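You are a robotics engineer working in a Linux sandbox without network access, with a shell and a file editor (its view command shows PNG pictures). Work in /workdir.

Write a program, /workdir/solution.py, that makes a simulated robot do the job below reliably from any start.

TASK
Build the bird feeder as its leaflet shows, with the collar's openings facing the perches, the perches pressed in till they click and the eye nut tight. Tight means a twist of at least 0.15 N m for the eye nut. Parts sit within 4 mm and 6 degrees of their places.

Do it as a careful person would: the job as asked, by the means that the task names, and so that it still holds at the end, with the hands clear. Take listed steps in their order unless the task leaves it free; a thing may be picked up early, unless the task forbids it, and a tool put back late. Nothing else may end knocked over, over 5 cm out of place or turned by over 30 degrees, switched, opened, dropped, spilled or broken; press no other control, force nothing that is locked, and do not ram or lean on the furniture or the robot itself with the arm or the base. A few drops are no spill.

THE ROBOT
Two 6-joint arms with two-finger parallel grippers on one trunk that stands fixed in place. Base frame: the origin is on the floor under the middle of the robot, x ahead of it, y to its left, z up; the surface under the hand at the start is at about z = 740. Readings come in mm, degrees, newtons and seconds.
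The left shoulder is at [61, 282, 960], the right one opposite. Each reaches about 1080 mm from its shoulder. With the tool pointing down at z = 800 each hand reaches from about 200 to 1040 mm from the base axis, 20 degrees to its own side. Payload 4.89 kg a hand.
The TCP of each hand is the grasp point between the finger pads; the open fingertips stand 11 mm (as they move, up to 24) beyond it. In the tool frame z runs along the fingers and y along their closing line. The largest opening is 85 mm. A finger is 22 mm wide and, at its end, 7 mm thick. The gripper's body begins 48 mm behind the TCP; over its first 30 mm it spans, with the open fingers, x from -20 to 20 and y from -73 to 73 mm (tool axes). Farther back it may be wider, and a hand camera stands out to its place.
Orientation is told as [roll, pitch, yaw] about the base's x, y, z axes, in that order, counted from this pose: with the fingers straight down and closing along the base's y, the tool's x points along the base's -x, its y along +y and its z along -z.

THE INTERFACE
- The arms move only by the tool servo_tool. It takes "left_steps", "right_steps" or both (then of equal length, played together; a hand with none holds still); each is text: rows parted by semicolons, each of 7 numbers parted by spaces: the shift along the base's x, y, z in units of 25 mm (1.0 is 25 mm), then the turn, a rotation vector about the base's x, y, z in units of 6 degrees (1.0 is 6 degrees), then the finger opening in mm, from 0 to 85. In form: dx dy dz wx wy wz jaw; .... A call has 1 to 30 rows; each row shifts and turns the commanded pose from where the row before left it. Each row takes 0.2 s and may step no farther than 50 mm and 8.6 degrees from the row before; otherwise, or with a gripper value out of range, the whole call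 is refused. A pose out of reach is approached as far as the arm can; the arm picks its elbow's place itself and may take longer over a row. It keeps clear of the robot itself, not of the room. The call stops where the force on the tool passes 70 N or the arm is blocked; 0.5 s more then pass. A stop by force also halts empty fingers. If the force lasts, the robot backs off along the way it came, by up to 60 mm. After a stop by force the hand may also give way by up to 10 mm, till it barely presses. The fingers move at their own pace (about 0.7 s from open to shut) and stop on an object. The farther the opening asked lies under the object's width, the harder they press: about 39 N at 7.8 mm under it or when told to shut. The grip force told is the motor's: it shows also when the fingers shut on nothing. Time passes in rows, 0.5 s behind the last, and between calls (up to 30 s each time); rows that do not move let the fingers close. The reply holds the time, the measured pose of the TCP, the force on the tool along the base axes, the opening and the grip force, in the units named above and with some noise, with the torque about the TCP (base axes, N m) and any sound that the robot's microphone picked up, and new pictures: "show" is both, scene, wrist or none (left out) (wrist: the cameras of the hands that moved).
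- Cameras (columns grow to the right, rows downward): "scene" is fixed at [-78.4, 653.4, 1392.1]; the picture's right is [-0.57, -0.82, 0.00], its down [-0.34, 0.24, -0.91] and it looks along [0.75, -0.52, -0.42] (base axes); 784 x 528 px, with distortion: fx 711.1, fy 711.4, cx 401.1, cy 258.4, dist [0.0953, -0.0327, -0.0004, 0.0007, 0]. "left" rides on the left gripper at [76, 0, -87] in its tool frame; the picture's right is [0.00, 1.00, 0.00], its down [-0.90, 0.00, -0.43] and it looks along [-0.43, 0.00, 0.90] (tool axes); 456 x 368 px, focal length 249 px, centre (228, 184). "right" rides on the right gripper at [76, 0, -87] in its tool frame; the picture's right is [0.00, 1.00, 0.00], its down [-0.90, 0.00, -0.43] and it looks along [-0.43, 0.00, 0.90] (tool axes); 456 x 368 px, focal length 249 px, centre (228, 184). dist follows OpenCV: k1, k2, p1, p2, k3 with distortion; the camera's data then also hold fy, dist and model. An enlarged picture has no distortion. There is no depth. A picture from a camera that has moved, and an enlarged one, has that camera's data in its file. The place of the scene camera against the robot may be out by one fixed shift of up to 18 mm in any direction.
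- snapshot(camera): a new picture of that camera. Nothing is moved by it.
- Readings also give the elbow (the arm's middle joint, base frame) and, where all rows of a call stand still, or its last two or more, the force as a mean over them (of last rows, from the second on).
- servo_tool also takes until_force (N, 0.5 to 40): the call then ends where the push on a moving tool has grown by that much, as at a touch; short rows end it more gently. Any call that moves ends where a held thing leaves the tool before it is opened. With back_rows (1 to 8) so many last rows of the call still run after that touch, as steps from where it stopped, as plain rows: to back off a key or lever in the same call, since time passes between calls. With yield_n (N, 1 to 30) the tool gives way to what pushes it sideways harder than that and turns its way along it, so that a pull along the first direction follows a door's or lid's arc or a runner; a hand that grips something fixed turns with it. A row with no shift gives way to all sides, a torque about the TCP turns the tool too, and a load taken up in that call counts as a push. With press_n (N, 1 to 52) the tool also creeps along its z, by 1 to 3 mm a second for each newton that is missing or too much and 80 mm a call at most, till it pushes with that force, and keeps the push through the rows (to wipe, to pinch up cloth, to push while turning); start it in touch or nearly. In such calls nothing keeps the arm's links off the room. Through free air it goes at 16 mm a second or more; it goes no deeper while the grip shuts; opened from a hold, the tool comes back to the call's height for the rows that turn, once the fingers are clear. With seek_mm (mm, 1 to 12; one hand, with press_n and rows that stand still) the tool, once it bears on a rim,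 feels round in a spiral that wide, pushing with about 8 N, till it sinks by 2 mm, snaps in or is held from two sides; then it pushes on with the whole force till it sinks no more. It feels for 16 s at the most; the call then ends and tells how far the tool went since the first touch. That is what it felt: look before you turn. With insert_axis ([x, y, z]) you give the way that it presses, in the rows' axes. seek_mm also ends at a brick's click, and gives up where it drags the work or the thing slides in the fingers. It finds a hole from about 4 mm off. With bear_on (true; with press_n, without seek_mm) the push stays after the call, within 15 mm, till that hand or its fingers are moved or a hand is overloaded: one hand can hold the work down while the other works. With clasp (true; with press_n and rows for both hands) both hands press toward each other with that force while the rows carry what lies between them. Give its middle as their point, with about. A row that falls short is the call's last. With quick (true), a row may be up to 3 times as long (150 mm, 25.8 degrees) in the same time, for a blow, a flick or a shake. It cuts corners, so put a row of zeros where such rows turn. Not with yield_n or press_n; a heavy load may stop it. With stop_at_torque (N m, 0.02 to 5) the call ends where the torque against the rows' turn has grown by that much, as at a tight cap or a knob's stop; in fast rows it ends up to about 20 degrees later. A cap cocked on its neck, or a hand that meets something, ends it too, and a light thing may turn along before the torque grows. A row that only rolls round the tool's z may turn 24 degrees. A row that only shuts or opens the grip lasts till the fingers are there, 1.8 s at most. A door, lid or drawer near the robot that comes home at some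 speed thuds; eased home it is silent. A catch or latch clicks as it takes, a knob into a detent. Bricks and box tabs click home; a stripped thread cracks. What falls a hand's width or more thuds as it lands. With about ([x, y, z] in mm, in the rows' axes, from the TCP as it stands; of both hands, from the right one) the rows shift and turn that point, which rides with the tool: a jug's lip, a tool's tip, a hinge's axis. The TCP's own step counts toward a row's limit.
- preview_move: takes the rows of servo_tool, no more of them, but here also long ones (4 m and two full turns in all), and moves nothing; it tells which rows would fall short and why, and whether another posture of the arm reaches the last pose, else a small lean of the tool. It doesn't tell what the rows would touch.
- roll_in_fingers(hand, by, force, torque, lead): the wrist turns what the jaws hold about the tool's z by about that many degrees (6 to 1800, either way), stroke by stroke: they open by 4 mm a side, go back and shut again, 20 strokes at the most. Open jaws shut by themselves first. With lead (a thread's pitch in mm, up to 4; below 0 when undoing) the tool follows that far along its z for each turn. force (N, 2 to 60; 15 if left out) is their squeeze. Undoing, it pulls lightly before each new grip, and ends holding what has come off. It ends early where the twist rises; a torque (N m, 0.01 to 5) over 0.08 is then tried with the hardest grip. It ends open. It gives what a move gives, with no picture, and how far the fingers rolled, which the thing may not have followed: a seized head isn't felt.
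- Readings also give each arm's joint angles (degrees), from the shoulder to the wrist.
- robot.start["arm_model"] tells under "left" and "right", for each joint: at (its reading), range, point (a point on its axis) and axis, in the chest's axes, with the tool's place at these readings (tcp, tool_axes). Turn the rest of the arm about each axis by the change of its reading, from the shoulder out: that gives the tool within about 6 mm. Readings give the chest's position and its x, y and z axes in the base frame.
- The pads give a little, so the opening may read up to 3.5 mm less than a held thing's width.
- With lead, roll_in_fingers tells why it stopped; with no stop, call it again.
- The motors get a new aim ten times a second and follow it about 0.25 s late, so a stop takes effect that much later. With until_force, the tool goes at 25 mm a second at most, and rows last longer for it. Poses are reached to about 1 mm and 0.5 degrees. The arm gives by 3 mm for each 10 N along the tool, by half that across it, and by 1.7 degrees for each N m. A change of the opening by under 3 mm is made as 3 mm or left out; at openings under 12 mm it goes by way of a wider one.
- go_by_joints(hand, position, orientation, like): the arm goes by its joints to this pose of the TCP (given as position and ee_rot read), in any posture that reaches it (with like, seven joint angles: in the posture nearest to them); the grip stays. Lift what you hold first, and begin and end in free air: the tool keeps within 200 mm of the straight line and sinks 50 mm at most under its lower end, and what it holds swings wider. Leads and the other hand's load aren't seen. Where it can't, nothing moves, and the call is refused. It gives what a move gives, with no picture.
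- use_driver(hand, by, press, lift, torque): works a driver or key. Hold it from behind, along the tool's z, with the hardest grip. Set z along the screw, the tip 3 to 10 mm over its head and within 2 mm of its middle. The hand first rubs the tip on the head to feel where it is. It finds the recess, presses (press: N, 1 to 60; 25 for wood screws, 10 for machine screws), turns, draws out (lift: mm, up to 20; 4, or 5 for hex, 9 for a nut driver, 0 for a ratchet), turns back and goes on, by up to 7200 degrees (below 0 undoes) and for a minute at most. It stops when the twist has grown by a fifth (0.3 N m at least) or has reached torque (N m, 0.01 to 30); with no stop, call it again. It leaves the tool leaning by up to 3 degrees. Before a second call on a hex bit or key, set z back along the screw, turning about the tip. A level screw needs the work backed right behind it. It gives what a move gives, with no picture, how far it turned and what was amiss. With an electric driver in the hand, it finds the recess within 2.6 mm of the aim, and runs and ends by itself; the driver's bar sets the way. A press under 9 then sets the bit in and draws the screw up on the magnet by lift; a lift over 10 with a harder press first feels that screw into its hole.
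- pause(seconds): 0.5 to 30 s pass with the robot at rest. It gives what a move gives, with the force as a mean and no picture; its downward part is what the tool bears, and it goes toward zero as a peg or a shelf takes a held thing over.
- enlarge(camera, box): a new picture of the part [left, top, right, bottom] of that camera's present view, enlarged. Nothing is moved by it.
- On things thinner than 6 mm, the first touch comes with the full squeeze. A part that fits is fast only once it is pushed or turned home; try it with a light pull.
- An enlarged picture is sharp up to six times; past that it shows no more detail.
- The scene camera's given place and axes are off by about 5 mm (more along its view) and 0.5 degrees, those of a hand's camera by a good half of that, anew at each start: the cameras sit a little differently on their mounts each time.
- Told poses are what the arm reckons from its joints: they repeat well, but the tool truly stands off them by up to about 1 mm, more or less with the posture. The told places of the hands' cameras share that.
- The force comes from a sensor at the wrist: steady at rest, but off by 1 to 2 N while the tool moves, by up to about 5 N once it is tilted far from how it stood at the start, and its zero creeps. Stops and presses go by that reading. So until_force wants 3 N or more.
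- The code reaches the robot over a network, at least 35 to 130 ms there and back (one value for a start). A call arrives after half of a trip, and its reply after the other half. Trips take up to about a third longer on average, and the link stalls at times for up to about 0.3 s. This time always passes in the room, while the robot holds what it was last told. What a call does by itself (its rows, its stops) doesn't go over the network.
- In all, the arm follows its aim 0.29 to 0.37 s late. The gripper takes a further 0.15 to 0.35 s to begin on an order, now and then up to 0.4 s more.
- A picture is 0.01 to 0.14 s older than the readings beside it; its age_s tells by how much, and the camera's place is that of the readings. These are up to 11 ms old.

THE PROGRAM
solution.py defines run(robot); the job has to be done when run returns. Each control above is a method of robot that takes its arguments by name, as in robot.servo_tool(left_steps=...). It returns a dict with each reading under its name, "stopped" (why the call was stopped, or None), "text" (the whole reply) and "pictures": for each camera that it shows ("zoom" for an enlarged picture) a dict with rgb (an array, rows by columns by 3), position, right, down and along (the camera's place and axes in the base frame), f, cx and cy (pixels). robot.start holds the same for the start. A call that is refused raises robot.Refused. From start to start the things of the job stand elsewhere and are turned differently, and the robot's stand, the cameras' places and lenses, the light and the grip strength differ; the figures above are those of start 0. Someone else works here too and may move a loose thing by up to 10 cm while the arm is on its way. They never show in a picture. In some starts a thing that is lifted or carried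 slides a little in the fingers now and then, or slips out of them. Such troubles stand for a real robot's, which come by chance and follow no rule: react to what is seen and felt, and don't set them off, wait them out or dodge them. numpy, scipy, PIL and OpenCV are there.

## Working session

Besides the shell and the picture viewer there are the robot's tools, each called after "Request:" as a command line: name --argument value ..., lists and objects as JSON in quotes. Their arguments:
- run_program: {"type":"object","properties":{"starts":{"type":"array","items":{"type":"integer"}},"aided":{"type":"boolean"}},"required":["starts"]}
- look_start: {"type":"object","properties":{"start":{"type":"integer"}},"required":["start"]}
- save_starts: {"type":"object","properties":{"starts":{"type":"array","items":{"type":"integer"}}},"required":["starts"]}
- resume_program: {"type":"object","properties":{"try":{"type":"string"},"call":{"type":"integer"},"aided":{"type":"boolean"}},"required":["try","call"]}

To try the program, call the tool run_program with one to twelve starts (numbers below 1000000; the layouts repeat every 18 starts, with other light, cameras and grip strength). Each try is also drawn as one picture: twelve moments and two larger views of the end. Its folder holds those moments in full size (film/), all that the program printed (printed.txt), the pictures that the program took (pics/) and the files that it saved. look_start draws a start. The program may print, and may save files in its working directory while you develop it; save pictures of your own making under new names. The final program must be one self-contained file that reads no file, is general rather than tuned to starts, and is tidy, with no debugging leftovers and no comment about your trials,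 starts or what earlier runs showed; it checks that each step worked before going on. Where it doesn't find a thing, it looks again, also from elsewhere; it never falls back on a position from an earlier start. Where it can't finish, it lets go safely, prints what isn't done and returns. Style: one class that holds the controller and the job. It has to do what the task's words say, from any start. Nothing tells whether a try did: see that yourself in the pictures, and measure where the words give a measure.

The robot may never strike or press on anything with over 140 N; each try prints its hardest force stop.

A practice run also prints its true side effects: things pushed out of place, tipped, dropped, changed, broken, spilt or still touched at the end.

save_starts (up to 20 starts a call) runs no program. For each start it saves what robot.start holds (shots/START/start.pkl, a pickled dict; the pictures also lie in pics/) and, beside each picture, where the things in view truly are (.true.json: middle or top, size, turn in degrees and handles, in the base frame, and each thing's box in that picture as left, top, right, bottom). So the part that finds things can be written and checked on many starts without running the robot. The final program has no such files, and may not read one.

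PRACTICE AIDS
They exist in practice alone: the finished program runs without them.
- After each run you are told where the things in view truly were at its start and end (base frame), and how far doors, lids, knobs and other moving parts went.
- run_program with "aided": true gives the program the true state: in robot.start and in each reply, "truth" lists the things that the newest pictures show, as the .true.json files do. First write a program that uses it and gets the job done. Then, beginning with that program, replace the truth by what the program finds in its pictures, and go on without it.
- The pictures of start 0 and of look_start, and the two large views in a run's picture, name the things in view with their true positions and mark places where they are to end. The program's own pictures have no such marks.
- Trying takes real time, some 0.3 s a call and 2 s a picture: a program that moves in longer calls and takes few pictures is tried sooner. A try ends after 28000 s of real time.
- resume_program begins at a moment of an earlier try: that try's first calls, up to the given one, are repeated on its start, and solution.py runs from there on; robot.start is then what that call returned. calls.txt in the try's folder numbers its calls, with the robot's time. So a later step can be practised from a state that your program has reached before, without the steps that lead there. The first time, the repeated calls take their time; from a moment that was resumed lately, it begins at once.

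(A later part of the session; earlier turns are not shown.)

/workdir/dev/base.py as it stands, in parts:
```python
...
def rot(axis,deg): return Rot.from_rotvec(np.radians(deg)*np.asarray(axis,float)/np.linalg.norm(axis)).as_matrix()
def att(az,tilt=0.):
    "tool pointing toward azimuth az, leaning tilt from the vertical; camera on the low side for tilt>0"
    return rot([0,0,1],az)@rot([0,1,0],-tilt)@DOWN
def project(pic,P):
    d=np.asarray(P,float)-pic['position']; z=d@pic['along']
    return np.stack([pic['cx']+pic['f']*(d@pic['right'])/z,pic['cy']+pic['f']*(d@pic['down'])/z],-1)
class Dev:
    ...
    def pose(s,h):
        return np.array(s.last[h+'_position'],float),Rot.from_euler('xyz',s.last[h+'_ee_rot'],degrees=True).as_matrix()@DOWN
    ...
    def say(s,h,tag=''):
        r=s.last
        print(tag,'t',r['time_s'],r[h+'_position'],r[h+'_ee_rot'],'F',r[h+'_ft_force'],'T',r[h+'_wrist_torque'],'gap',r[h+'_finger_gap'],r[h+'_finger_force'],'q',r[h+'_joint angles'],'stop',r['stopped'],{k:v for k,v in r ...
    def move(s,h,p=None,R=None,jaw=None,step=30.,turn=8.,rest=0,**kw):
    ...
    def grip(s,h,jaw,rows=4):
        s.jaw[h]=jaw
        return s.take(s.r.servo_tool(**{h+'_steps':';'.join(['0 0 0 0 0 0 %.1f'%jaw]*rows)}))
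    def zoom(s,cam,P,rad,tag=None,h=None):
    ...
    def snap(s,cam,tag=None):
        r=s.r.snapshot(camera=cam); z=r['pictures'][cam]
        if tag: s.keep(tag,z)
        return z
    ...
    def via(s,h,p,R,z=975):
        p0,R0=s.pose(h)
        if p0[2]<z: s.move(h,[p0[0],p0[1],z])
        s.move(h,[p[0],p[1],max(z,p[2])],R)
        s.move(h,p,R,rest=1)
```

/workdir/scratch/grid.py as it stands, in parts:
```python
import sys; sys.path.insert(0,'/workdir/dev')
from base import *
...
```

```bash
cd /workdir; cat > scratch/tp.py <<'E'
import sys,pickle,cv2,numpy as np
def tile(ims,nc,out='/workdir/scratch/a.png',names=None,scale=1):
    h=max(i.shape[0] for i in ims); w=max(i.shape[1] for i in ims)
    nr=(len(ims)+nc-1)//nc
    S=np.zeros((nr*h,nc*w,3),np.uint8)
    for k,i in enumerate(ims):
        i=np.ascontiguousarray(i[:,:,::-1])
        if names: cv2.putText(i,str(names[k]),(4,16),0,0.5/scale**.5,(255,0,255),1)
        S[k//nc*h:k//nc*h+i.shape[0],k%nc*w:k%nc*w+i.shape[1]]=i
    if scale!=1: S=cv2.resize(S,None,fx=scale,fy=scale,interpolation=cv2.INTER_AREA)
    cv2.imwrite(out,S)
if __name__=='__main__':
    run,nc=sys.argv[1],int(sys.argv[2]); n=sys.argv[3:]; sc=1
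    if n[0].startswith('x'): sc=float(n[0][1:]); n=n[1:]
    tile([pickle.load(open(f'{run}/{k}.pkl','rb'))['rgb'] for k in n],nc,names=n,scale=sc)
E
python3 scratch/tp.py runs/005_start1 4 dish0 dish3 dishfull4 cone0 cone1 collar0 collar1 top1 nut0 nut1 nut2 roof1 tube0 tube1 perch0 perch1; grep -c . runs/005_start1/printed.txt; grep -o "stop .*" runs/005_start1/printed.txt | sort | uniq -c; cat runs/005_start1/calls.txt | head -8
```

```text
24
     24 stop None {}
1 2.8 s servo_tool
2 4.8 s servo_tool
3 6.0 s servo_tool
4 6.1 s enlarge
5 6.3 s snapshot
6 8.7 s servo_tool
7 9.9 s servo_tool
8 10.1 s enlarge
```

View /workdir/scratch/a.png

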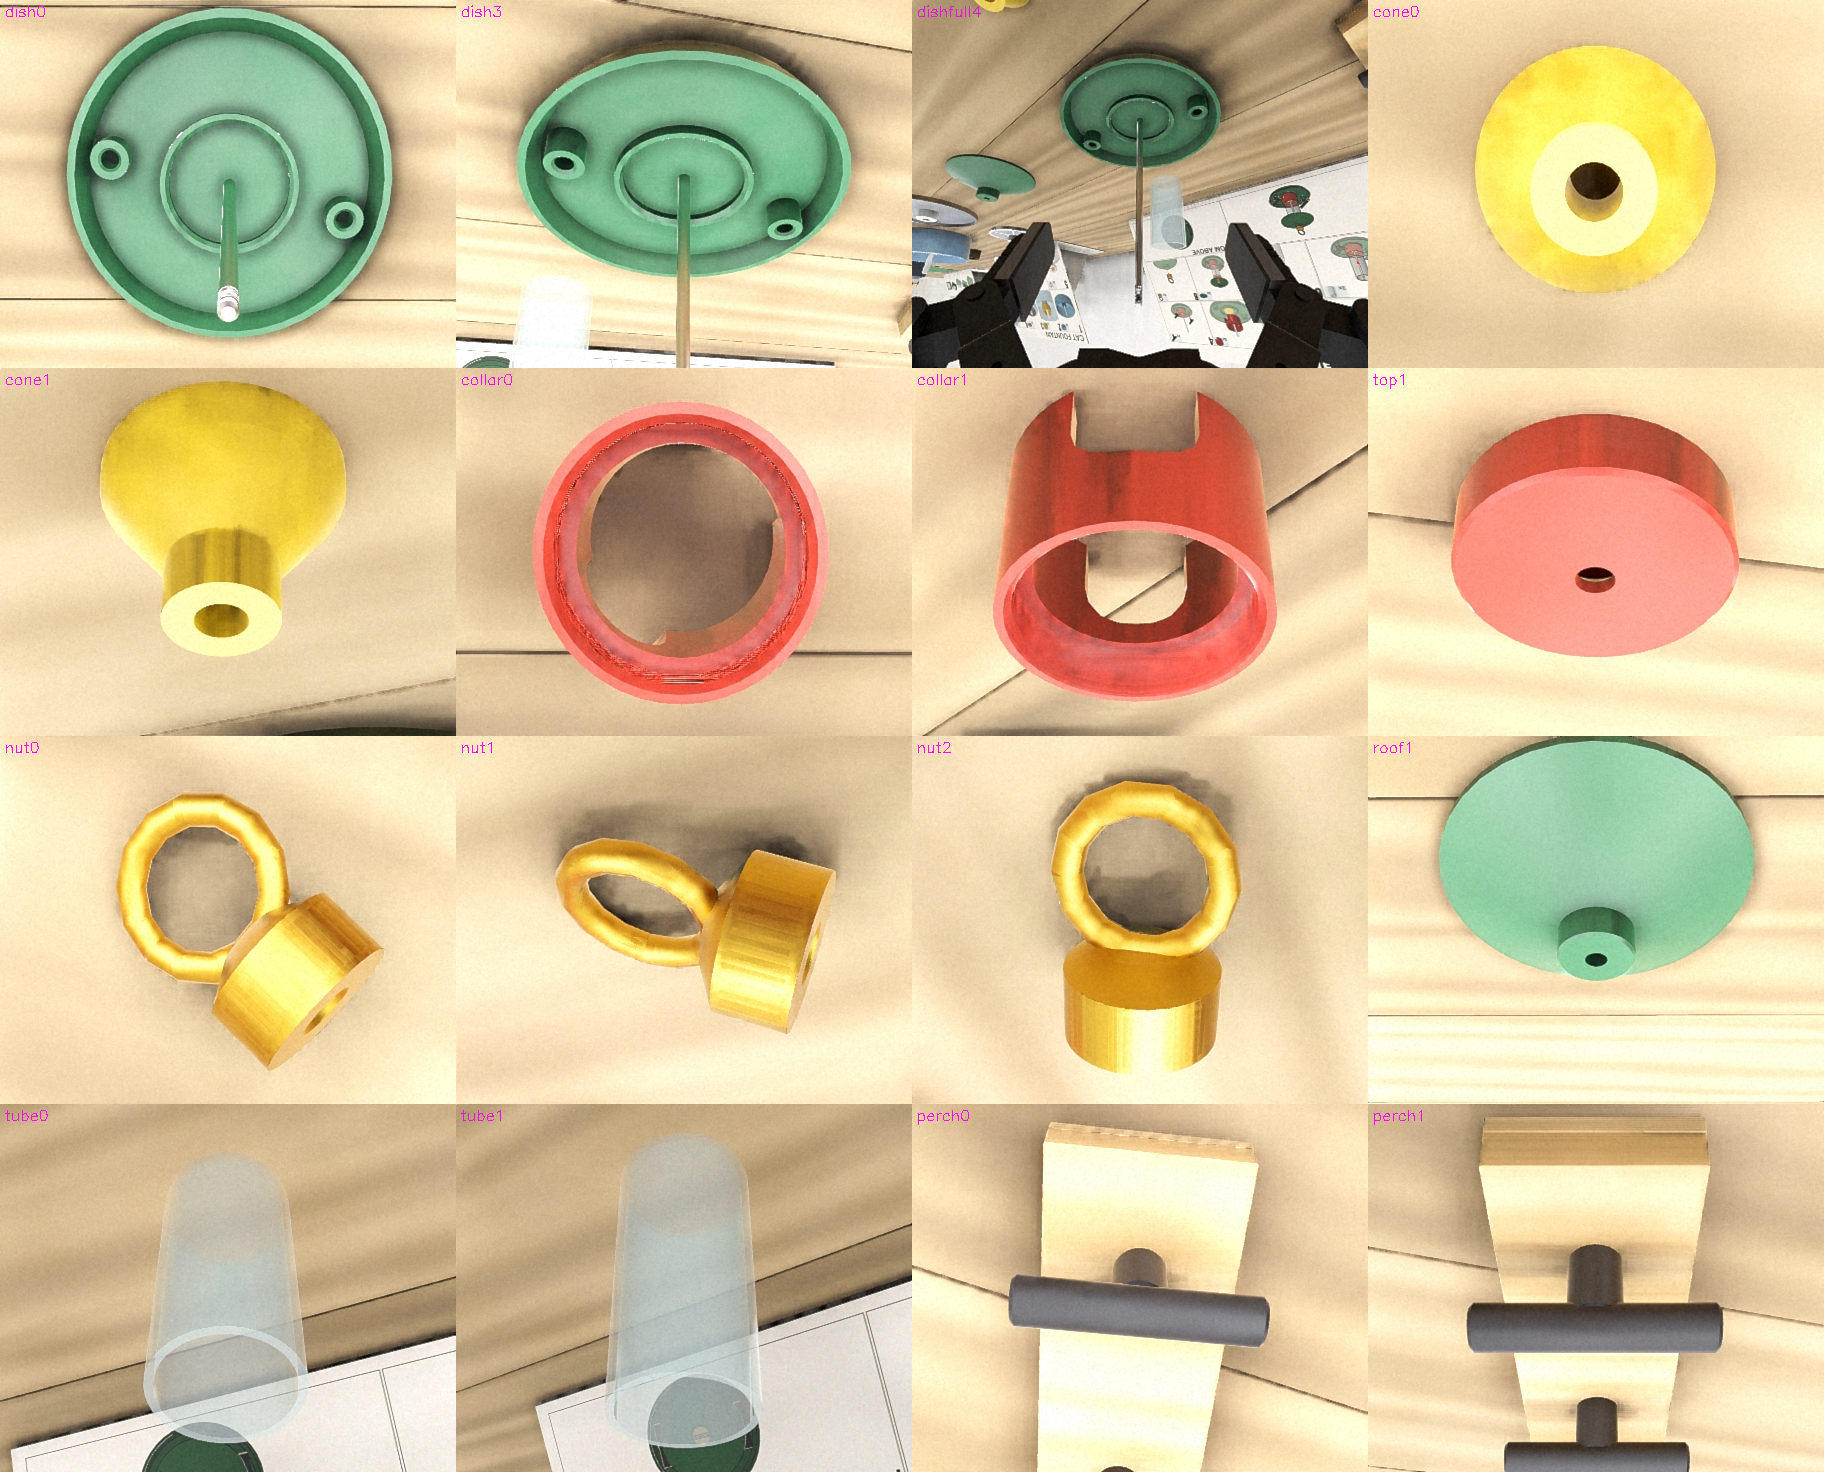

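```bash
cd /workdir; cat > scratch/meas.py <<'E'
import sys; sys.path.insert(0,'/workdir/dev'); sys.path.insert(0,'/workdir/scratch')
from base import *
from tp import tile
from scipy.optimize import least_squares
def load(run,n): return pickle.load(open(f'/workdir/runs/{run}/{n}.pkl','rb'))
def corr(z,c,h='right'):
    p,R=z['hands'][h]; Q=R@Rot.from_rotvec(c[3:6],degrees=True).as_matrix()@R.T
    o=dict(z); o['position']=z['position']+R@c[:3]
    for k in('right','down','along'): o[k]=Q@z[k]
    if len(c)>6: o['cx']=z['cx']+c[6]; o['cy']=z['cy']+c[6]
    return o
def circ(x,y,z,r,n=72):
    a=np.linspace(0,2*np.pi,n,endpoint=False)
    return np.c_[x+r*np.cos(a),y+r*np.sin(a),z+0*a]
def edges(im,U,N,w):
    t=np.arange(-w-1,w+1.01,0.5)
    X=(U[:,None,:]+t[None,:,None]*N[:,None,:]).astype(np.float32)-0.5
    P=cv2.remap(im,X[...,0],X[...,1],cv2.INTER_LINEAR,borderMode=cv2.BORDER_REPLICATE)
    G=np.linalg.norm(P[:,2:]-P[:,:-2],axis=2); t=t[1:-1]
    k=np.argmax((G*np.exp(-.5*(t/w)**2))[:,1:-1],1)+1; i=np.arange(len(U))
    a,b,c=G[i,k-1],G[i,k],G[i,k+1]
    off=t[k]+0.5*np.clip(0.5*(a-c)/np.minimum(a-2*b+c,-1e-6),-1,1)
    ok=(b>6)&(U[:,0]>3)&(U[:,1]>3)&(U[:,0]<im.shape[1]-3)&(U[:,1]<im.shape[0]-3)
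    return U+off[:,None]*N,ok
def draw(z,curves,s=2):
    im=cv2.resize(z['rgb'],None,fx=s,fy=s,interpolation=cv2.INTER_CUBIC)
    for C in curves:
        for u in project(z,C): cv2.circle(im,tuple(np.round((u*s-.5)*8).astype(int)),8,(255,0,255),-1,cv2.LINE_AA,3)
    return im
def fit(pics,curves,P,free,ws=(6,4,3,2,2),prior={}):
    "curves(P,name)->list of closed curves"
    P=dict(P)
    cam=lambda P:np.array([P.get('c%d'%i,0.) for i in range(6)])
    for w in ws:
        obs=[]
        for n,z in pics.items():
            im=cv2.GaussianBlur(z['rgb'].astype(np.float32),(0,0),0.7); zc=corr(z,cam(P)); Us=[];Ns=[]
            for C in curves(P,n):
                U=project(zc,C); T=np.roll(U,-1,0)-np.roll(U,1,0); T/=np.linalg.norm(T,axis=1)[:,None]
                Us.append(U); Ns.append(T[:,::-1]*[1,-1])
            U=np.vstack(Us);N=np.vstack(Ns); E,ok=edges(im,U,N,w); obs.append((n,z,E,N,ok))
        def res(x):
            Q=dict(P); Q.update(zip(free,x))
            return np.concatenate([((project(corr(z,cam(Q)),np.vstack(curves(Q,n)))-E)*N).sum(1)[ok] for n,z,E,N,ok in obs]+[np.array([(Q[k]-m)/s for k,(m,s) in prior.items()])])
        r=least_squares(res,[P[k] for k in free],loss='cauchy',f_scale=w/4,max_nfev=8); P.update(zip(free,r.x))
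    print('med',np.median(abs(r.fun)),{k:round(float(P[k]),2) for k in free})
    return P,[draw(corr(z,cam(P)),curves(P,n)) for n,z in pics.items()]
E
cat > scratch/m1.py <<'E'
from meas import *
pics={n:load('005_start1',n) for n in ['dish%d'%i for i in range(6)]}
def curves(P,n):
    x,y=P['x']+P.get(n+'x',0),P['y']+P.get(n+'y',0); a=np.radians(P['yaw']); u=np.array([np.cos(a),np.sin(a)])*P['S']
    return [circ(x,y,740+P['zr'],P['R']),circ(x,y,740+P['zr'],P['Ri']),circ(x,y,740+P['zg'],P['Rg'])]+[circ(x+s*u[0],y+s*u[1],740+P['zs'],P['rs'],24) for s in(1,-1)]
P=dict(x=836,y=-224,yaw=-104,S=58,zr=18,R=78,Ri=75,zg=9,Rg=33,zs=18,rs=9,**{'c%d'%i:0. for i in range(6)})
P,ims=fit(pics,curves,P,['x','y','yaw','S','zr','c0','c1','c2'],ws=(8,6,4))
P,ims=fit(pics,curves,P,list(P),ws=(4,3,2,2),prior={'R':(77.9,.01)})
tile(ims[::3],2)
pickle.dump(P,open('/workdir/scratch/P.pkl','wb'))
E
cd scratch; python3 m1.py
```

```text
med 0.8971085542770043 {'x': 836.72, 'y': -224.92, 'yaw': -104.23, 'S': 58.4, 'zr': 15.83, 'c0': 0.51, 'c1': -0.81, 'c2': -2.32}
med 0.17312887133975374 {'x': 836.6, 'y': -224.98, 'yaw': -103.91, 'S': 58.0, 'zr': 16.33, 'R': 77.9, 'Ri': 74.25, 'zg': 10.34, 'Rg': 33.98, 'zs': 19.41, 'rs': 9.1, 'c0': -0.67, 'c1': -0.68, 'c2': -1.77, 'c3': 0.09, 'c4': 0.17, 'c5': -0.34}
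```

View /workdir/scratch/a.png

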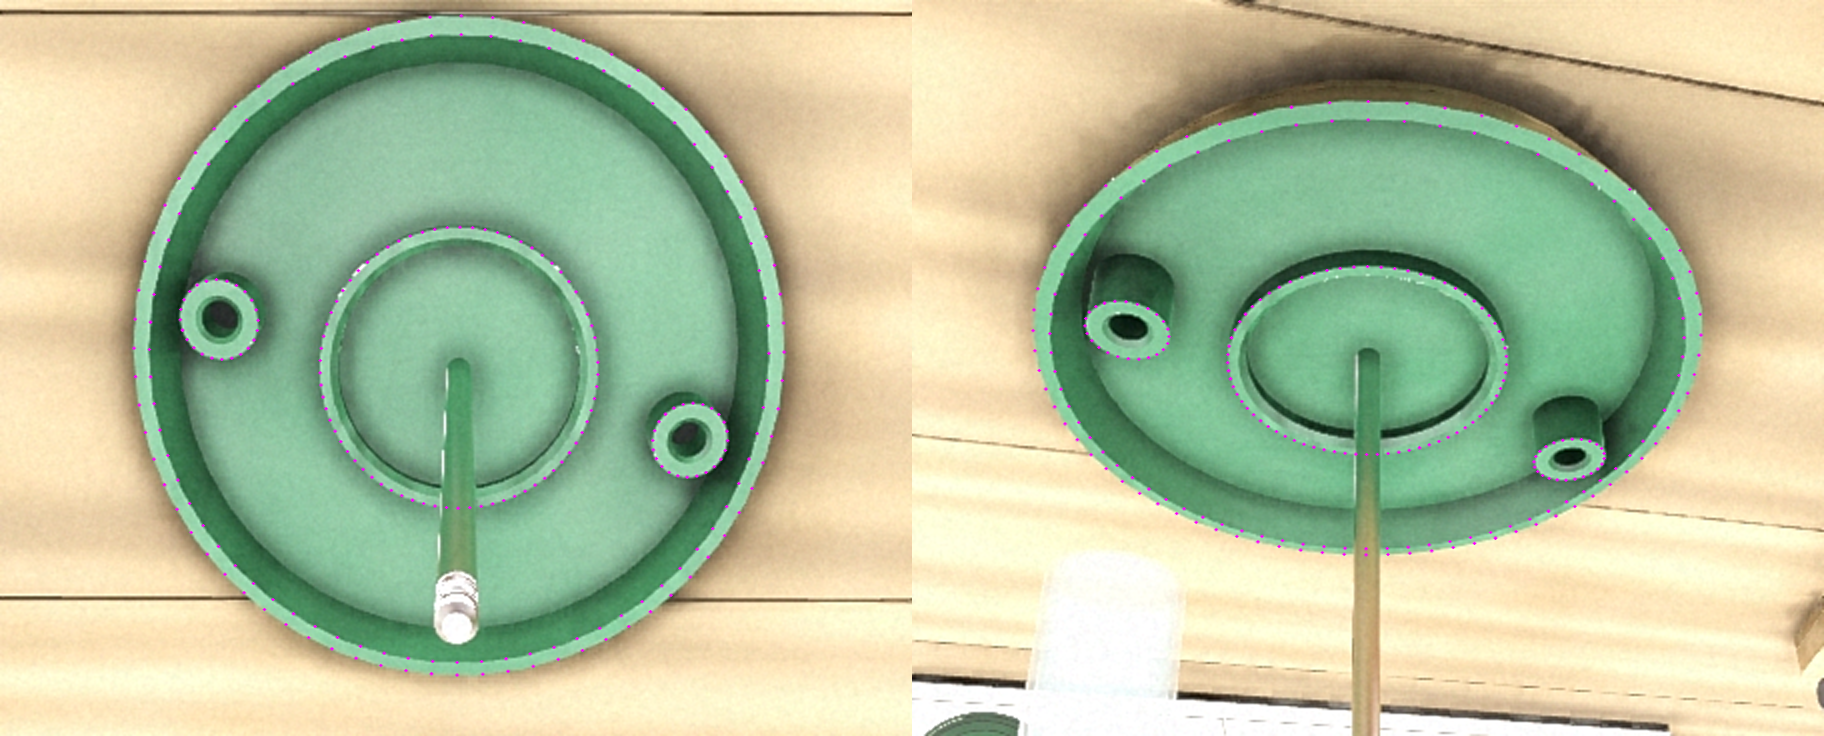

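```bash
cd /workdir/scratch; cat >> meas.py <<'E'
def lathe(prof,n=48):
    return [np.vstack([circ(0,0,z0,r0,n),circ(0,0,z1,r1,n)]) for (r0,z0),(r1,z1) in prof]
def outline(z,clouds,step=5):
    "samples (piece,i,j,t), normals"
    Us=[project(z,c) for c in clouds]; H=[cv2.convexHull(u.astype(np.float32),returnPoints=False)[:,0] for u in Us]
    out=[];base=np.cumsum([0]+[len(c) for c in clouds])
    for k,(u,h) in enumerate(zip(Us,H)):
        a,b=h,np.roll(h,-1); L=np.linalg.norm(u[b]-u[a],axis=1); S=np.r_[0,np.cumsum(L)]
        s=np.arange(step/2,S[-1],step); e=np.searchsorted(S,s)-1; t=(s-S[e])/L[e]
        p=u[a[e]]*(1-t[:,None])+u[b[e]]*t[:,None]; d=(u[b[e]]-u[a[e]])/L[e,None]; n=d[:,::-1]*[1,-1]
        n*=np.sign(((p-u[h].mean(0))*n).sum(1))[:,None]
        keep=np.ones(len(p),bool)
        for m,(v,g) in enumerate(zip(Us,H)):
            if m!=k:
                poly=v[g].astype(np.float32); keep&=np.array([cv2.pointPolygonTest(poly,tuple(map(float,q)),False)<0 for q in p+n*1.0])
        out.append(np.c_[base[k]+a[e],base[k]+b[e],t,n][keep])
    o=np.vstack(out); return o[:,0].astype(int),o[:,1].astype(int),o[:,2:3],o[:,3:]
def sfit(pics,model,P,free,cam,ws=(8,6,4,3,2,2),prior={}):
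    "model(P,name)->(clouds,rings)"
    P=dict(P)
    for w in ws:
        obs=[]
        for n,z in pics.items():
            im=cv2.GaussianBlur(z['rgb'].astype(np.float32),(0,0),0.7); zc=corr(z,cam) if cam is not None else z
            cl,rg=model(P,n); i,j,t,N=outline(zc,cl); A=np.vstack(cl); X=[A[i]*(1-t)+A[j]*t]; Ns=[N]
            for C in rg:
                U=project(zc,C); T=np.roll(U,-1,0)-np.roll(U,1,0); T/=np.linalg.norm(T,axis=1)[:,None]; X.append(C); Ns.append(T[:,::-1]*[1,-1])
            X=np.vstack(X);N=np.vstack(Ns); E,ok=edges(im,project(zc,X),N,w); obs.append((n,zc,E,N,ok,i,j,t,X))
        def res(x):
            Q=dict(P); Q.update(zip(free,x)); r=[]
            for n,zc,E,N,ok,i,j,t,_ in obs:
                cl,rg=model(Q,n); A=np.vstack(cl); X=np.vstack([A[i]*(1-t)+A[j]*t]+rg)
                r.append(((project(zc,X)-E)*N).sum(1)[ok])
            return np.concatenate(r+[np.array([(Q[k]-m)/s for k,(m,s) in prior.items()])])
        r=least_squares(res,[P[k] for k in free],loss='cauchy',f_scale=w/4,max_nfev=8); P.update(zip(free,r.x))
    print('med %.2f'%np.median(abs(r.fun)),{k:round(float(P[k]),2) for k in free})
    return P,[draw(o[1],[o[-1]],1.3) for o in obs]
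E
cat > m2.py <<'E'
from meas import *
P0=pickle.load(open('P.pkl','rb')); cam=np.array([P0['c%d'%i] for i in range(6)])
L=lambda k,n:{f'{k}{i}':load('005_start1',f'{k}{i}') for i in range(n)}
for n,z in list(L('dish',6).items())[::2]:
    p,R=z['hands']['right']; print(R.T@(z['position']-p),R.T@z['along'])
out=[]
def mk(prof,rings):
    def model(P,n):
        g=lambda v:P[v] if isinstance(v,str) else v
        o=np.array([P['x'],P['y'],740+P['z']])
        return [c+o for c in lathe([((g(a),g(b)),(g(c),g(d))) for a,b,c,d in prof])],[circ(*o[:2],o[2]+g(z),g(r),48) for r,z in rings]
    return model
def go(k,n,model,P,prior={}):
    P,_=sfit(L(k,n),model,P,['x','y','z'],cam,ws=(10,8,6))
    P,ims=sfit(L(k,n),model,P,list(P),cam,ws=(5,4,3,2,2),prior=prior); out.append(ims[-1]); return P
go('cone',3,mk([('R',0,'R','h1'),('R','h1','r','h2'),('r','h2','r',28)],[('r',28),('rh',28)]),dict(x=688,y=-207,z=0,R=19.5,h1=5,r=9,h2=18,rh=4),{'h2':(18,1)})
go('collar',3,mk([('R',0,'R',40)],[('R',40),('ri',40)]),dict(x=730,y=-67,z=0,R=29,ri=26.5))
go('top',2,mk([('R',0,'R','h1'),('R','h1','r',14)],[('r',14),('rh',14)]),dict(x=752,y=92,z=0,R=29,h1=13,r=28,rh=4))
go('roof',2,mk([('R',0,'R','h1'),('R','h1','r','h2'),('r','h2','r',36)],[('r2',37),('rh',37)]),dict(x=796,y=-480,z=0,R=60,h1=3,r=13,r2=12.5,h2=25,rh=4),{'h2':(25,1)})
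go('tube',2,mk([('R',0,'R',100)],[('R',100),('ri',100)]),dict(x=978,y=-291,z=0,R=25,ri=22))
def perch(P,n):
    R=rot([0,0,1],P['yaw']); o=np.array([P['x'],P['y'],740+P['z']])
    bar=np.vstack([circ(0,0,s*l,r,32) for s in(1,-1) for l,r in((P['L']-1,P['r']),(P['L'],P['r']-1))])[:,[0,2,1]]+[0,0,P['zb']]
    stem=lathe([((P['rs'],16),(P['rs'],P['zb']))])[0]
    return [c@R.T+o for c in (bar,stem)],[]
go('perch',3,perch,dict(x=872,y=-28,z=0,yaw=14,L=30,r=6,zb=36,rs=7))
def nut(P,n):
    R=rot([0,0,1],P['yaw'])@rot([1,0,0],P['tilt'])@rot([0,0,1],P['spin']); o=np.array([P['x'],P['y'],740+P['z']])
    cl=[np.vstack([circ(0,0,0,P['R'],48),circ(0,0,P['h1'],P['R'],48),circ(0,0,P['h2'],P['r2'],48)])]
    a=np.linspace(0,2*np.pi,17); b=np.linspace(0,2*np.pi,12,endpoint=False)
    sec=[np.c_[(P['Rr']+P['rr']*np.cos(b))*np.cos(t),P['rr']*np.sin(b),P['zr']+(P['Rr']+P['rr']*np.cos(b))*np.sin(t)] for t in a]
    cl+=[np.vstack(sec[i:i+2]) for i in range(16)]
    return [(c-[0,0,21])@R.T+o for c in cl],[]
P=dict(x=664,y=27,z=9,yaw=-18,tilt=109,spin=0,R=12.5,h1=13,h2=15.5,r2=4,Rr=12,rr=2.5,zr=28)
P,_=sfit(L('nut',3),nut,P,['x','y','z','yaw'],cam,ws=(20,14,10,8))
P,ims=sfit(L('nut',3),nut,P,list(P),cam,ws=(8,6,4,3,2,2),prior={'r2':(4,1)}); out+=ims[1:]
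tile(out,4,scale=0.8)
E
python3 m2.py
```

```text
[ 75.9  -0.6 -86.1] [-4.307e-01 -4.000e-04  9.025e-01]
[ 75.383991    -0.17178771 -86.27186326] [-0.42943849  0.00100365  0.90308088]
[ 75.98573189  -0.34300775 -85.51696261] [-4.29362104e-01  3.60006148e-04  9.03066367e-01]
med 0.83 {'x': 688.11, 'y': -208.96, 'z': -0.67}
med 0.51 {'x': 688.15, 'y': -208.96, 'z': -0.61, 'R': 19.47, 'h1': 4.39, 'r': 9.08, 'h2': 17.43, 'rh': 4.09}
med 0.94 {'x': 730.17, 'y': -69.17, 'z': -0.34}
med 0.72 {'x': 730.07, 'y': -69.12, 'z': -0.22, 'R': 28.83, 'ri': 26.77}
med 0.35 {'x': 753.14, 'y': 90.69, 'z': -0.72}
med 0.30 {'x': 753.12, 'y': 90.7, 'z': -0.72, 'R': 28.95, 'h1': 13.27, 'r': 27.99, 'rh': 4.05}
med 0.28 {'x': 796.09, 'y': -481.07, 'z': -0.1}
med 0.17 {'x': 796.04, 'y': -481.09, 'z': -0.5, 'R': 59.93, 'h1': 3.54, 'r': 14.74, 'r2': 13.48, 'h2': 25.0, 'rh': 4.01}
med 0.28 {'x': 978.45, 'y': -292.44, 'z': -0.48}
med 0.22 {'x': 978.61, 'y': -292.51, 'z': -0.63, 'R': 25.04, 'ri': 22.08}
med 0.47 {'x': 873.31, 'y': -29.25, 'z': -0.92}
med 0.29 {'x': 873.25, 'y': -29.28, 'z': -1.06, 'yaw': 14.58, 'L': 30.01, 'r': 5.88, 'zb': 36.21, 'rs': 6.81}
med 2.41 {'x': 664.2, 'y': 26.58, 'z': 8.05, 'yaw': -21.89}
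med 0.56 {'x': 664.04, 'y': 25.6, 'z': 7.98, 'yaw': -21.02, 'tilt': 108.31, 'spin': -11.21, 'R': 12.49, 'h1': 12.15, 'h2': -70839.49, 'r2': 4.0, 'Rr': 11.92, 'rr': 2.4, 'zr': 26.92}
```

View /workdir/scratch/a.png

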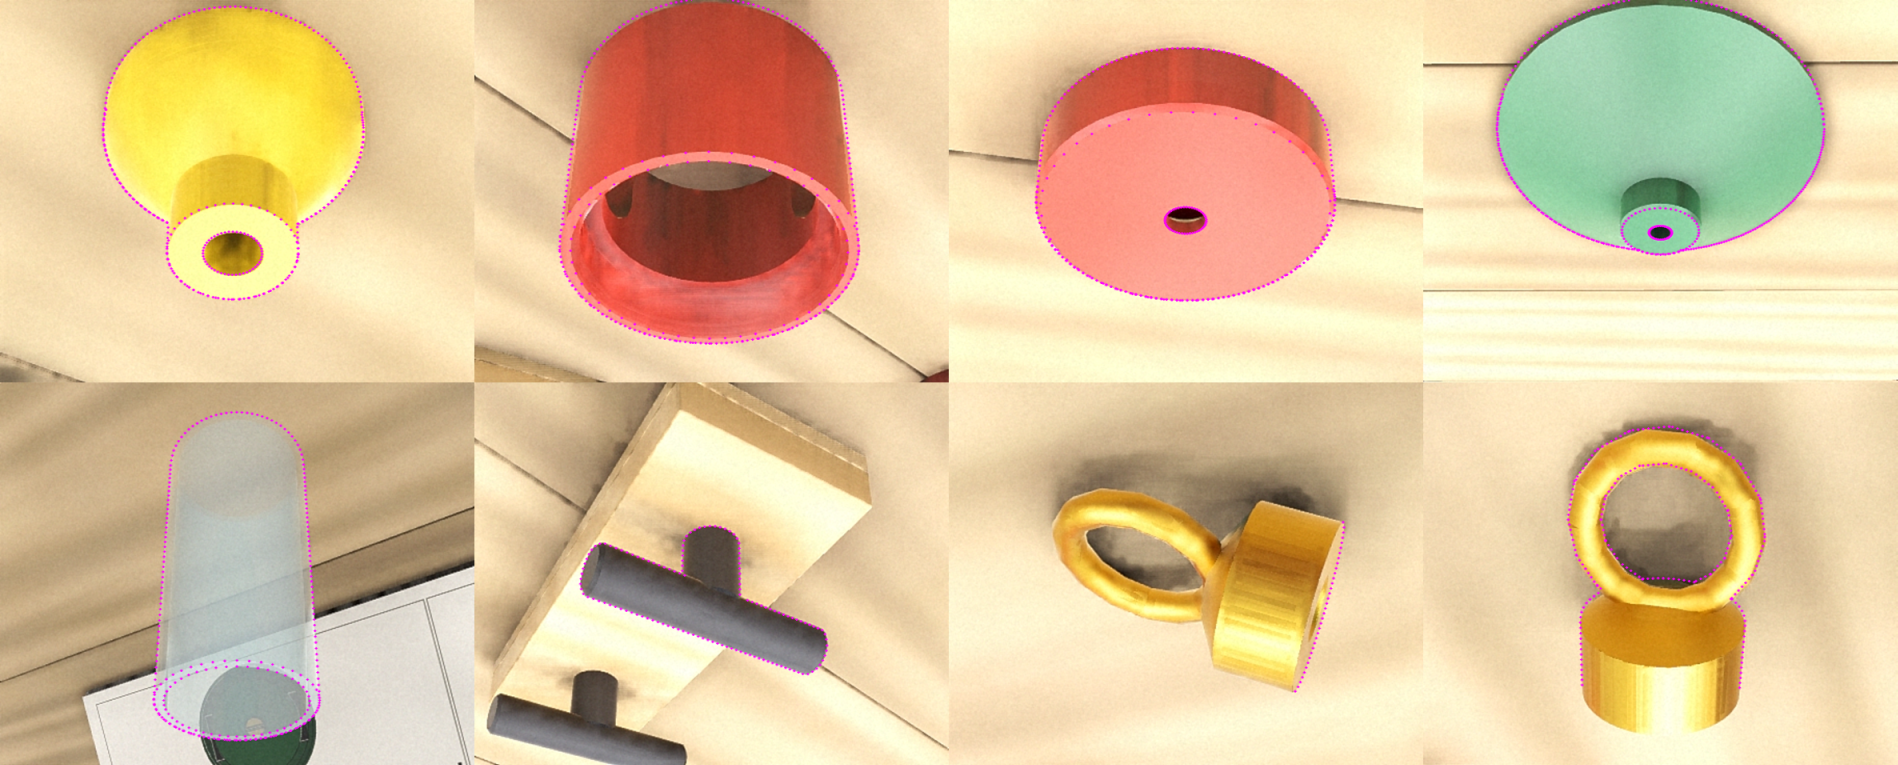

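```bash
cd /workdir; cat >> dev/base.py <<'E'
    def exact(s,h,p,R,**kw):
        s.move(h,p,R,rest=1,**kw)
        for i in range(3):
            p1,R1=s.pose(h); e=np.linalg.norm(p1-p); a=np.degrees(Rot.from_matrix(R1@R.T).magnitude())
            print('    err %.2f %.2f'%(e,a))
            if e<0.25 and a<0.2: break
            s.move(h,p,R,rest=1)
    def sound(s):
        t=[l for l in s.last['text'].split('\n') if not l.startswith(('left_','right_','chest','time_s','right joints','left joints'))]
        if t: print('   TEXT',t, [k for k in s.last if not k.startswith(('left','right','chest'))])
    def tru(s,names):
        for t in s.r.snapshot(camera='scene')['truth']:
            if t['name'] in names: print('   TRUE',t['name'],t['centre'],t['yaw'],t['tilt'],t['foot_top_z'])
def tip(g): return -33+np.sqrt(57**2-(g/2-5)**2)
E
cat > dev/e3.py <<'E'
def pick(d,h,n,G,R,w,depth,op,jaw=0):
    p=np.array(G)-R[:,2]*(tip(w)-depth)
    d.jaw[h]=op
    d.via(h,p-R[:,2]*45,R); d.exact(h,p,R,step=10); d.zoom(h,G,45,n+'_pre')
    d.grip(h,jaw,6); d.say(h,n+' gripped'); d.zoom(h,G,45,n+'_grip')
    d.move(h,p+[0,0,40],R,step=10); d.say(h,n+' lifted')
    return R.T@(np.array(G)-p)
def put(d,h,n,g,G,R,top,op,press=6):
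    p=np.array(G)-R@g
    d.via(h,p+[0,0,top],R,z=990); d.exact(h,p+[0,0,top],R); d.say(h,n+' hover')
    d.snap(h,n+'_hoverfull'); d.zoom(h,np.array(G)+[0,0,top-15],45,n+'_hover'); d.zoom('scene',np.array(G)+[0,0,top-15],60,n+'_hoverS')
    z=top
    while z>-3:
        z=max(-3,z-(15 if z>top-30 or z<30 else 50))
        d.move(h,p+[0,0,z],R,step=4,until_force=press); d.say(h,n+' z %.0f left %.1f'%(z,d.pose(h)[0][2]-p[2])); d.sound()
        if d.last['stopped']: break
    d.zoom('scene',np.array(G),80,n+'_downS')
    if op: 
        d.grip(h,op,5); d.move(h,d.pose(h)[0]-R[:,2]*70,R,step=15); d.say(h,n+' away'); d.snap(h,n+'_after'); d.sound()
def run(robot):
    d=Dev(robot); h='right'
    d.move('left',[450,450,1050])
    X,Y=836.6,-225.
    g=pick(d,h,'cone',[688.15,-208.96,769.5],att(15,38),18,8,45)
    put(d,h,'cone',g,[X,Y,744+29.5],att(15,38),185,40); d.tru(['feeder dish','seed cone'])
    g=pick(d,h,'collar',[730.1,-69.1,772],att(45,38),58,10,85,40)
    put(d,h,'collar',g,[X,Y,744+32],att(-13.9,38),185,72); d.tru(['feeder dish','port collar'])
    g=pick(d,h,'perch',[873.3,-29.3,776],att(104.5,30),13,7,35)
    u=np.array([np.cos(np.radians(76.1)),np.sin(np.radians(76.1))])*58
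    put(d,h,'perch',g,[X+u[0],Y+u[1],779],att(-13.9,30),25,0,press=8); d.tru(['feeder dish','perch'])
    for f in (10,15,20,25,30,35):
        d.move(h,d.pose(h)[0]-[0,0,1.5],step=1,rest=2); d.say(h,'press'); d.sound()
    d.tru(['feeder dish','perch']); d.zoom('scene',[X,Y,770],80,'pressS')
    d.grip(h,22,5); d.move(h,d.pose(h)[0]-d.pose(h)[1][:,2]*70,step=15); d.say(h,'away');d.tru(['feeder dish','perch'])
    g=pick(d,h,'tube',[978.6,-292.5,830],att(-15,38),50,10,80,35)
    put(d,h,'tube',g,[X,Y,772+90],att(5,38),160,70); d.tru(['feeder dish','seed tube'])
    g=pick(d,h,'top',[753.1,90.7,753],att(25,25),58,7,85,40)
    put(d,h,'top',g,[X,Y,874],att(5,25),65,75); d.tru(['feeder dish','tube top'])
    g=pick(d,h,'roof',[796,-481.1,778],att(0,25),29,7,60)
    put(d,h,'roof',g,[X,Y,905],att(5,25),60,50); d.tru(['feeder dish','rain roof'])
E
cat dev/base.py dev/e3.py > solution.py
```

```text
(no output)
```

Request:
run_program --starts '[1]' --aided true

```text
start 1: the program ran to its end; ended at 267 s after 189 calls; force stops 0; side effects: none; picture: runs/006_start1/film.png
truly, at the start (base frame, mm): feeder dish middle [836.0, -224.0, 829.0], turned -104.0 degrees; seed cone middle [688.0, -207.0, 754.0], turned 86.0 degrees; port collar middle [730.0, -67.0, 760.0], turned 135.0 degrees; seed tube middle [978.0, -291.0, 790.0], turned -159.0 degrees; tube top middle [752.0, 92.0, 747.0], turned -49.0 degrees; rain roof middle [796.0, -480.0, 758.0], turned 153.0 degrees; perch middle [872.0, -28.0, 764.0], turned 14.0 degrees; perch middle [940.0, -10.0, 764.0], turned 14.0 degrees; eye nut middle [664.0, 27.0, 749.0], turned -18.0 degrees; perch block middle [906.0, -19.0, 748.0], turned -76.0 degrees
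truly, at the end (base frame, mm): feeder dish middle [837.0, -224.0, 829.0], turned -104.0 degrees; seed cone middle [837.0, -223.0, 760.0], turned 84.0 degrees; port collar middle [837.0, -224.0, 766.0], turned 76.0 degrees; seed tube middle [837.0, -225.0, 824.0], turned -138.0 degrees; tube top middle [837.0, -224.0, 873.0], turned -70.0 degrees; rain roof middle [793.0, -479.0, 758.0], turned 157.0 degrees; perch middle [852.0, -168.0, 769.0], turned -104.0 degrees; perch middle [940.0, -10.0, 764.0], turned 14.0 degrees; eye nut middle [664.0, 27.0, 749.0], turned -18.0 degrees; perch block middle [906.0, -19.0, 748.0], turned -76.0 degrees; leaflet middle [1167.0, -245.0, 873.0], turned -89.0 degrees
as far along as the tool got {}
   TEXT ["stopped in row 10 (right hand): the force on the tool changed by as much as was asked; the commanded pose now lies on the row's line, as far along as the tool got"] ['stopped', 'text', 'time_s', 'stopped in row 10 (right hand)', 'truth', 'pictures']
top away t 229.4 [802.3, -227.8, 952.5] [-0.1, -25.1, 4.7] F [-2.2, -0.8, -0.2] T [0.07, -0.29, 0.0] gap 75.2 0.0 q [4.5, 31.3, 0.0, 88.3, 144.7, 90.0, -0.2] stop None {}
   TRUE feeder dish [837.0, -224.0, 829.0] -104.0 0 [740.0, 918.0]
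   TRUE tube top [837.0, -224.0, 873.0] -70.0 0 [866.0, 880.0]
    err 0.87 0.35
    err 0.86 0.28
    err 0.55 0.38
roof gripped t 244.6 [789.5, -480.9, 792.3] [-0.1, -24.8, 0.3] F [-1.3, -0.3, 0.9] T [0.03, -0.12, -0.01] gap 26.8 30.4 q [-17.8, 41.4, 0.0, 100.1, 165.2, 82.7, -16.5] stop None {}
roof lifted t 246.6 [789.0, -480.9, 833.5] [-0.1, -25.3, -0.1] F [-0.7, -1.3, -1.4] T [0.12, -0.14, 0.04] gap 26.8 31.0 q [-17.8, 37.1, 0.0, 100.0, 161.4, 82.7, -16.1] stop None {}
    err 1.13 0.18
    err 1.10 0.18
    err 0.67 0.18
roof hover t 257.4 [829.4, -225.6, 979.6] [0.6, -25.0, 4.8] F [-0.8, -0.9, 0.3] T [0.07, -0.11, 0.02] gap 0.0 24.7 q [4.2, 32.9, 0.0, 81.2, 139.1, 89.2, -0.5] stop None {}
roof z 45 left 44.8 t 259.5 [829.1, -225.4, 964.5] [-0.2, -25.0, 5.1] F [-1.1, -0.5, 1.6] T [0.02, -0.05, 0.01] gap 0.0 25.1 q [4.5, 33.8, 0.0, 82.2, 141.0, 89.9, -0.6] stop None {}
roof z 30 left 30.7 t 261.1 [830.1, -225.9, 950.4] [-0.2, -25.1, 5.1] F [-0.9, -0.8, 0.1] T [0.06, -0.12, 0.03] gap 0.0 25.3 q [4.4, 34.8, 0.0, 82.9, 142.7, 89.9, -0.7] stop None {}
roof z -3 left 21.8 t 262.7 [830.1, -225.8, 941.5] [-0.2, -25.0, 5.1] F [-1.7, -1.1, 1.9] T [0.08, -0.05, 0.04] gap 0.0 24.8 q [4.4, 35.3, 0.0, 83.3, 143.7, 89.9, -0.7] stop stopped in row 5 (right hand): the force on the tool changed by as much as was asked; the commanded pose now lies on the row's line, as far along as the tool got {}
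   TEXT ["stopped in row 5 (right hand): the force on the tool changed by as much as was asked; the commanded pose now lies on the row's line, as far along as the tool got"] ['stopped', 'text', 'time_s', 'stopped in row 5 (right hand)', 'truth', 'pictures']
roof away t 267.1 [801.3, -227.6, 1005.0] [0.1, -24.9, 5.0] F [0.0, -0.5, -0.4] T [0.04, -0.03, -0.01] gap 50.4 0.1 q [4.3, 28.0, 0.0, 84.8, 137.7, 89.6, -0.6] stop None {}
   TRUE feeder dish [837.0, -224.0, 829.0] -104.0 0 [740.0, 918.0]
   TRUE rain roof [793.0, -479.0, 758.0] 157.0 0 [740.0, 777.0]
```

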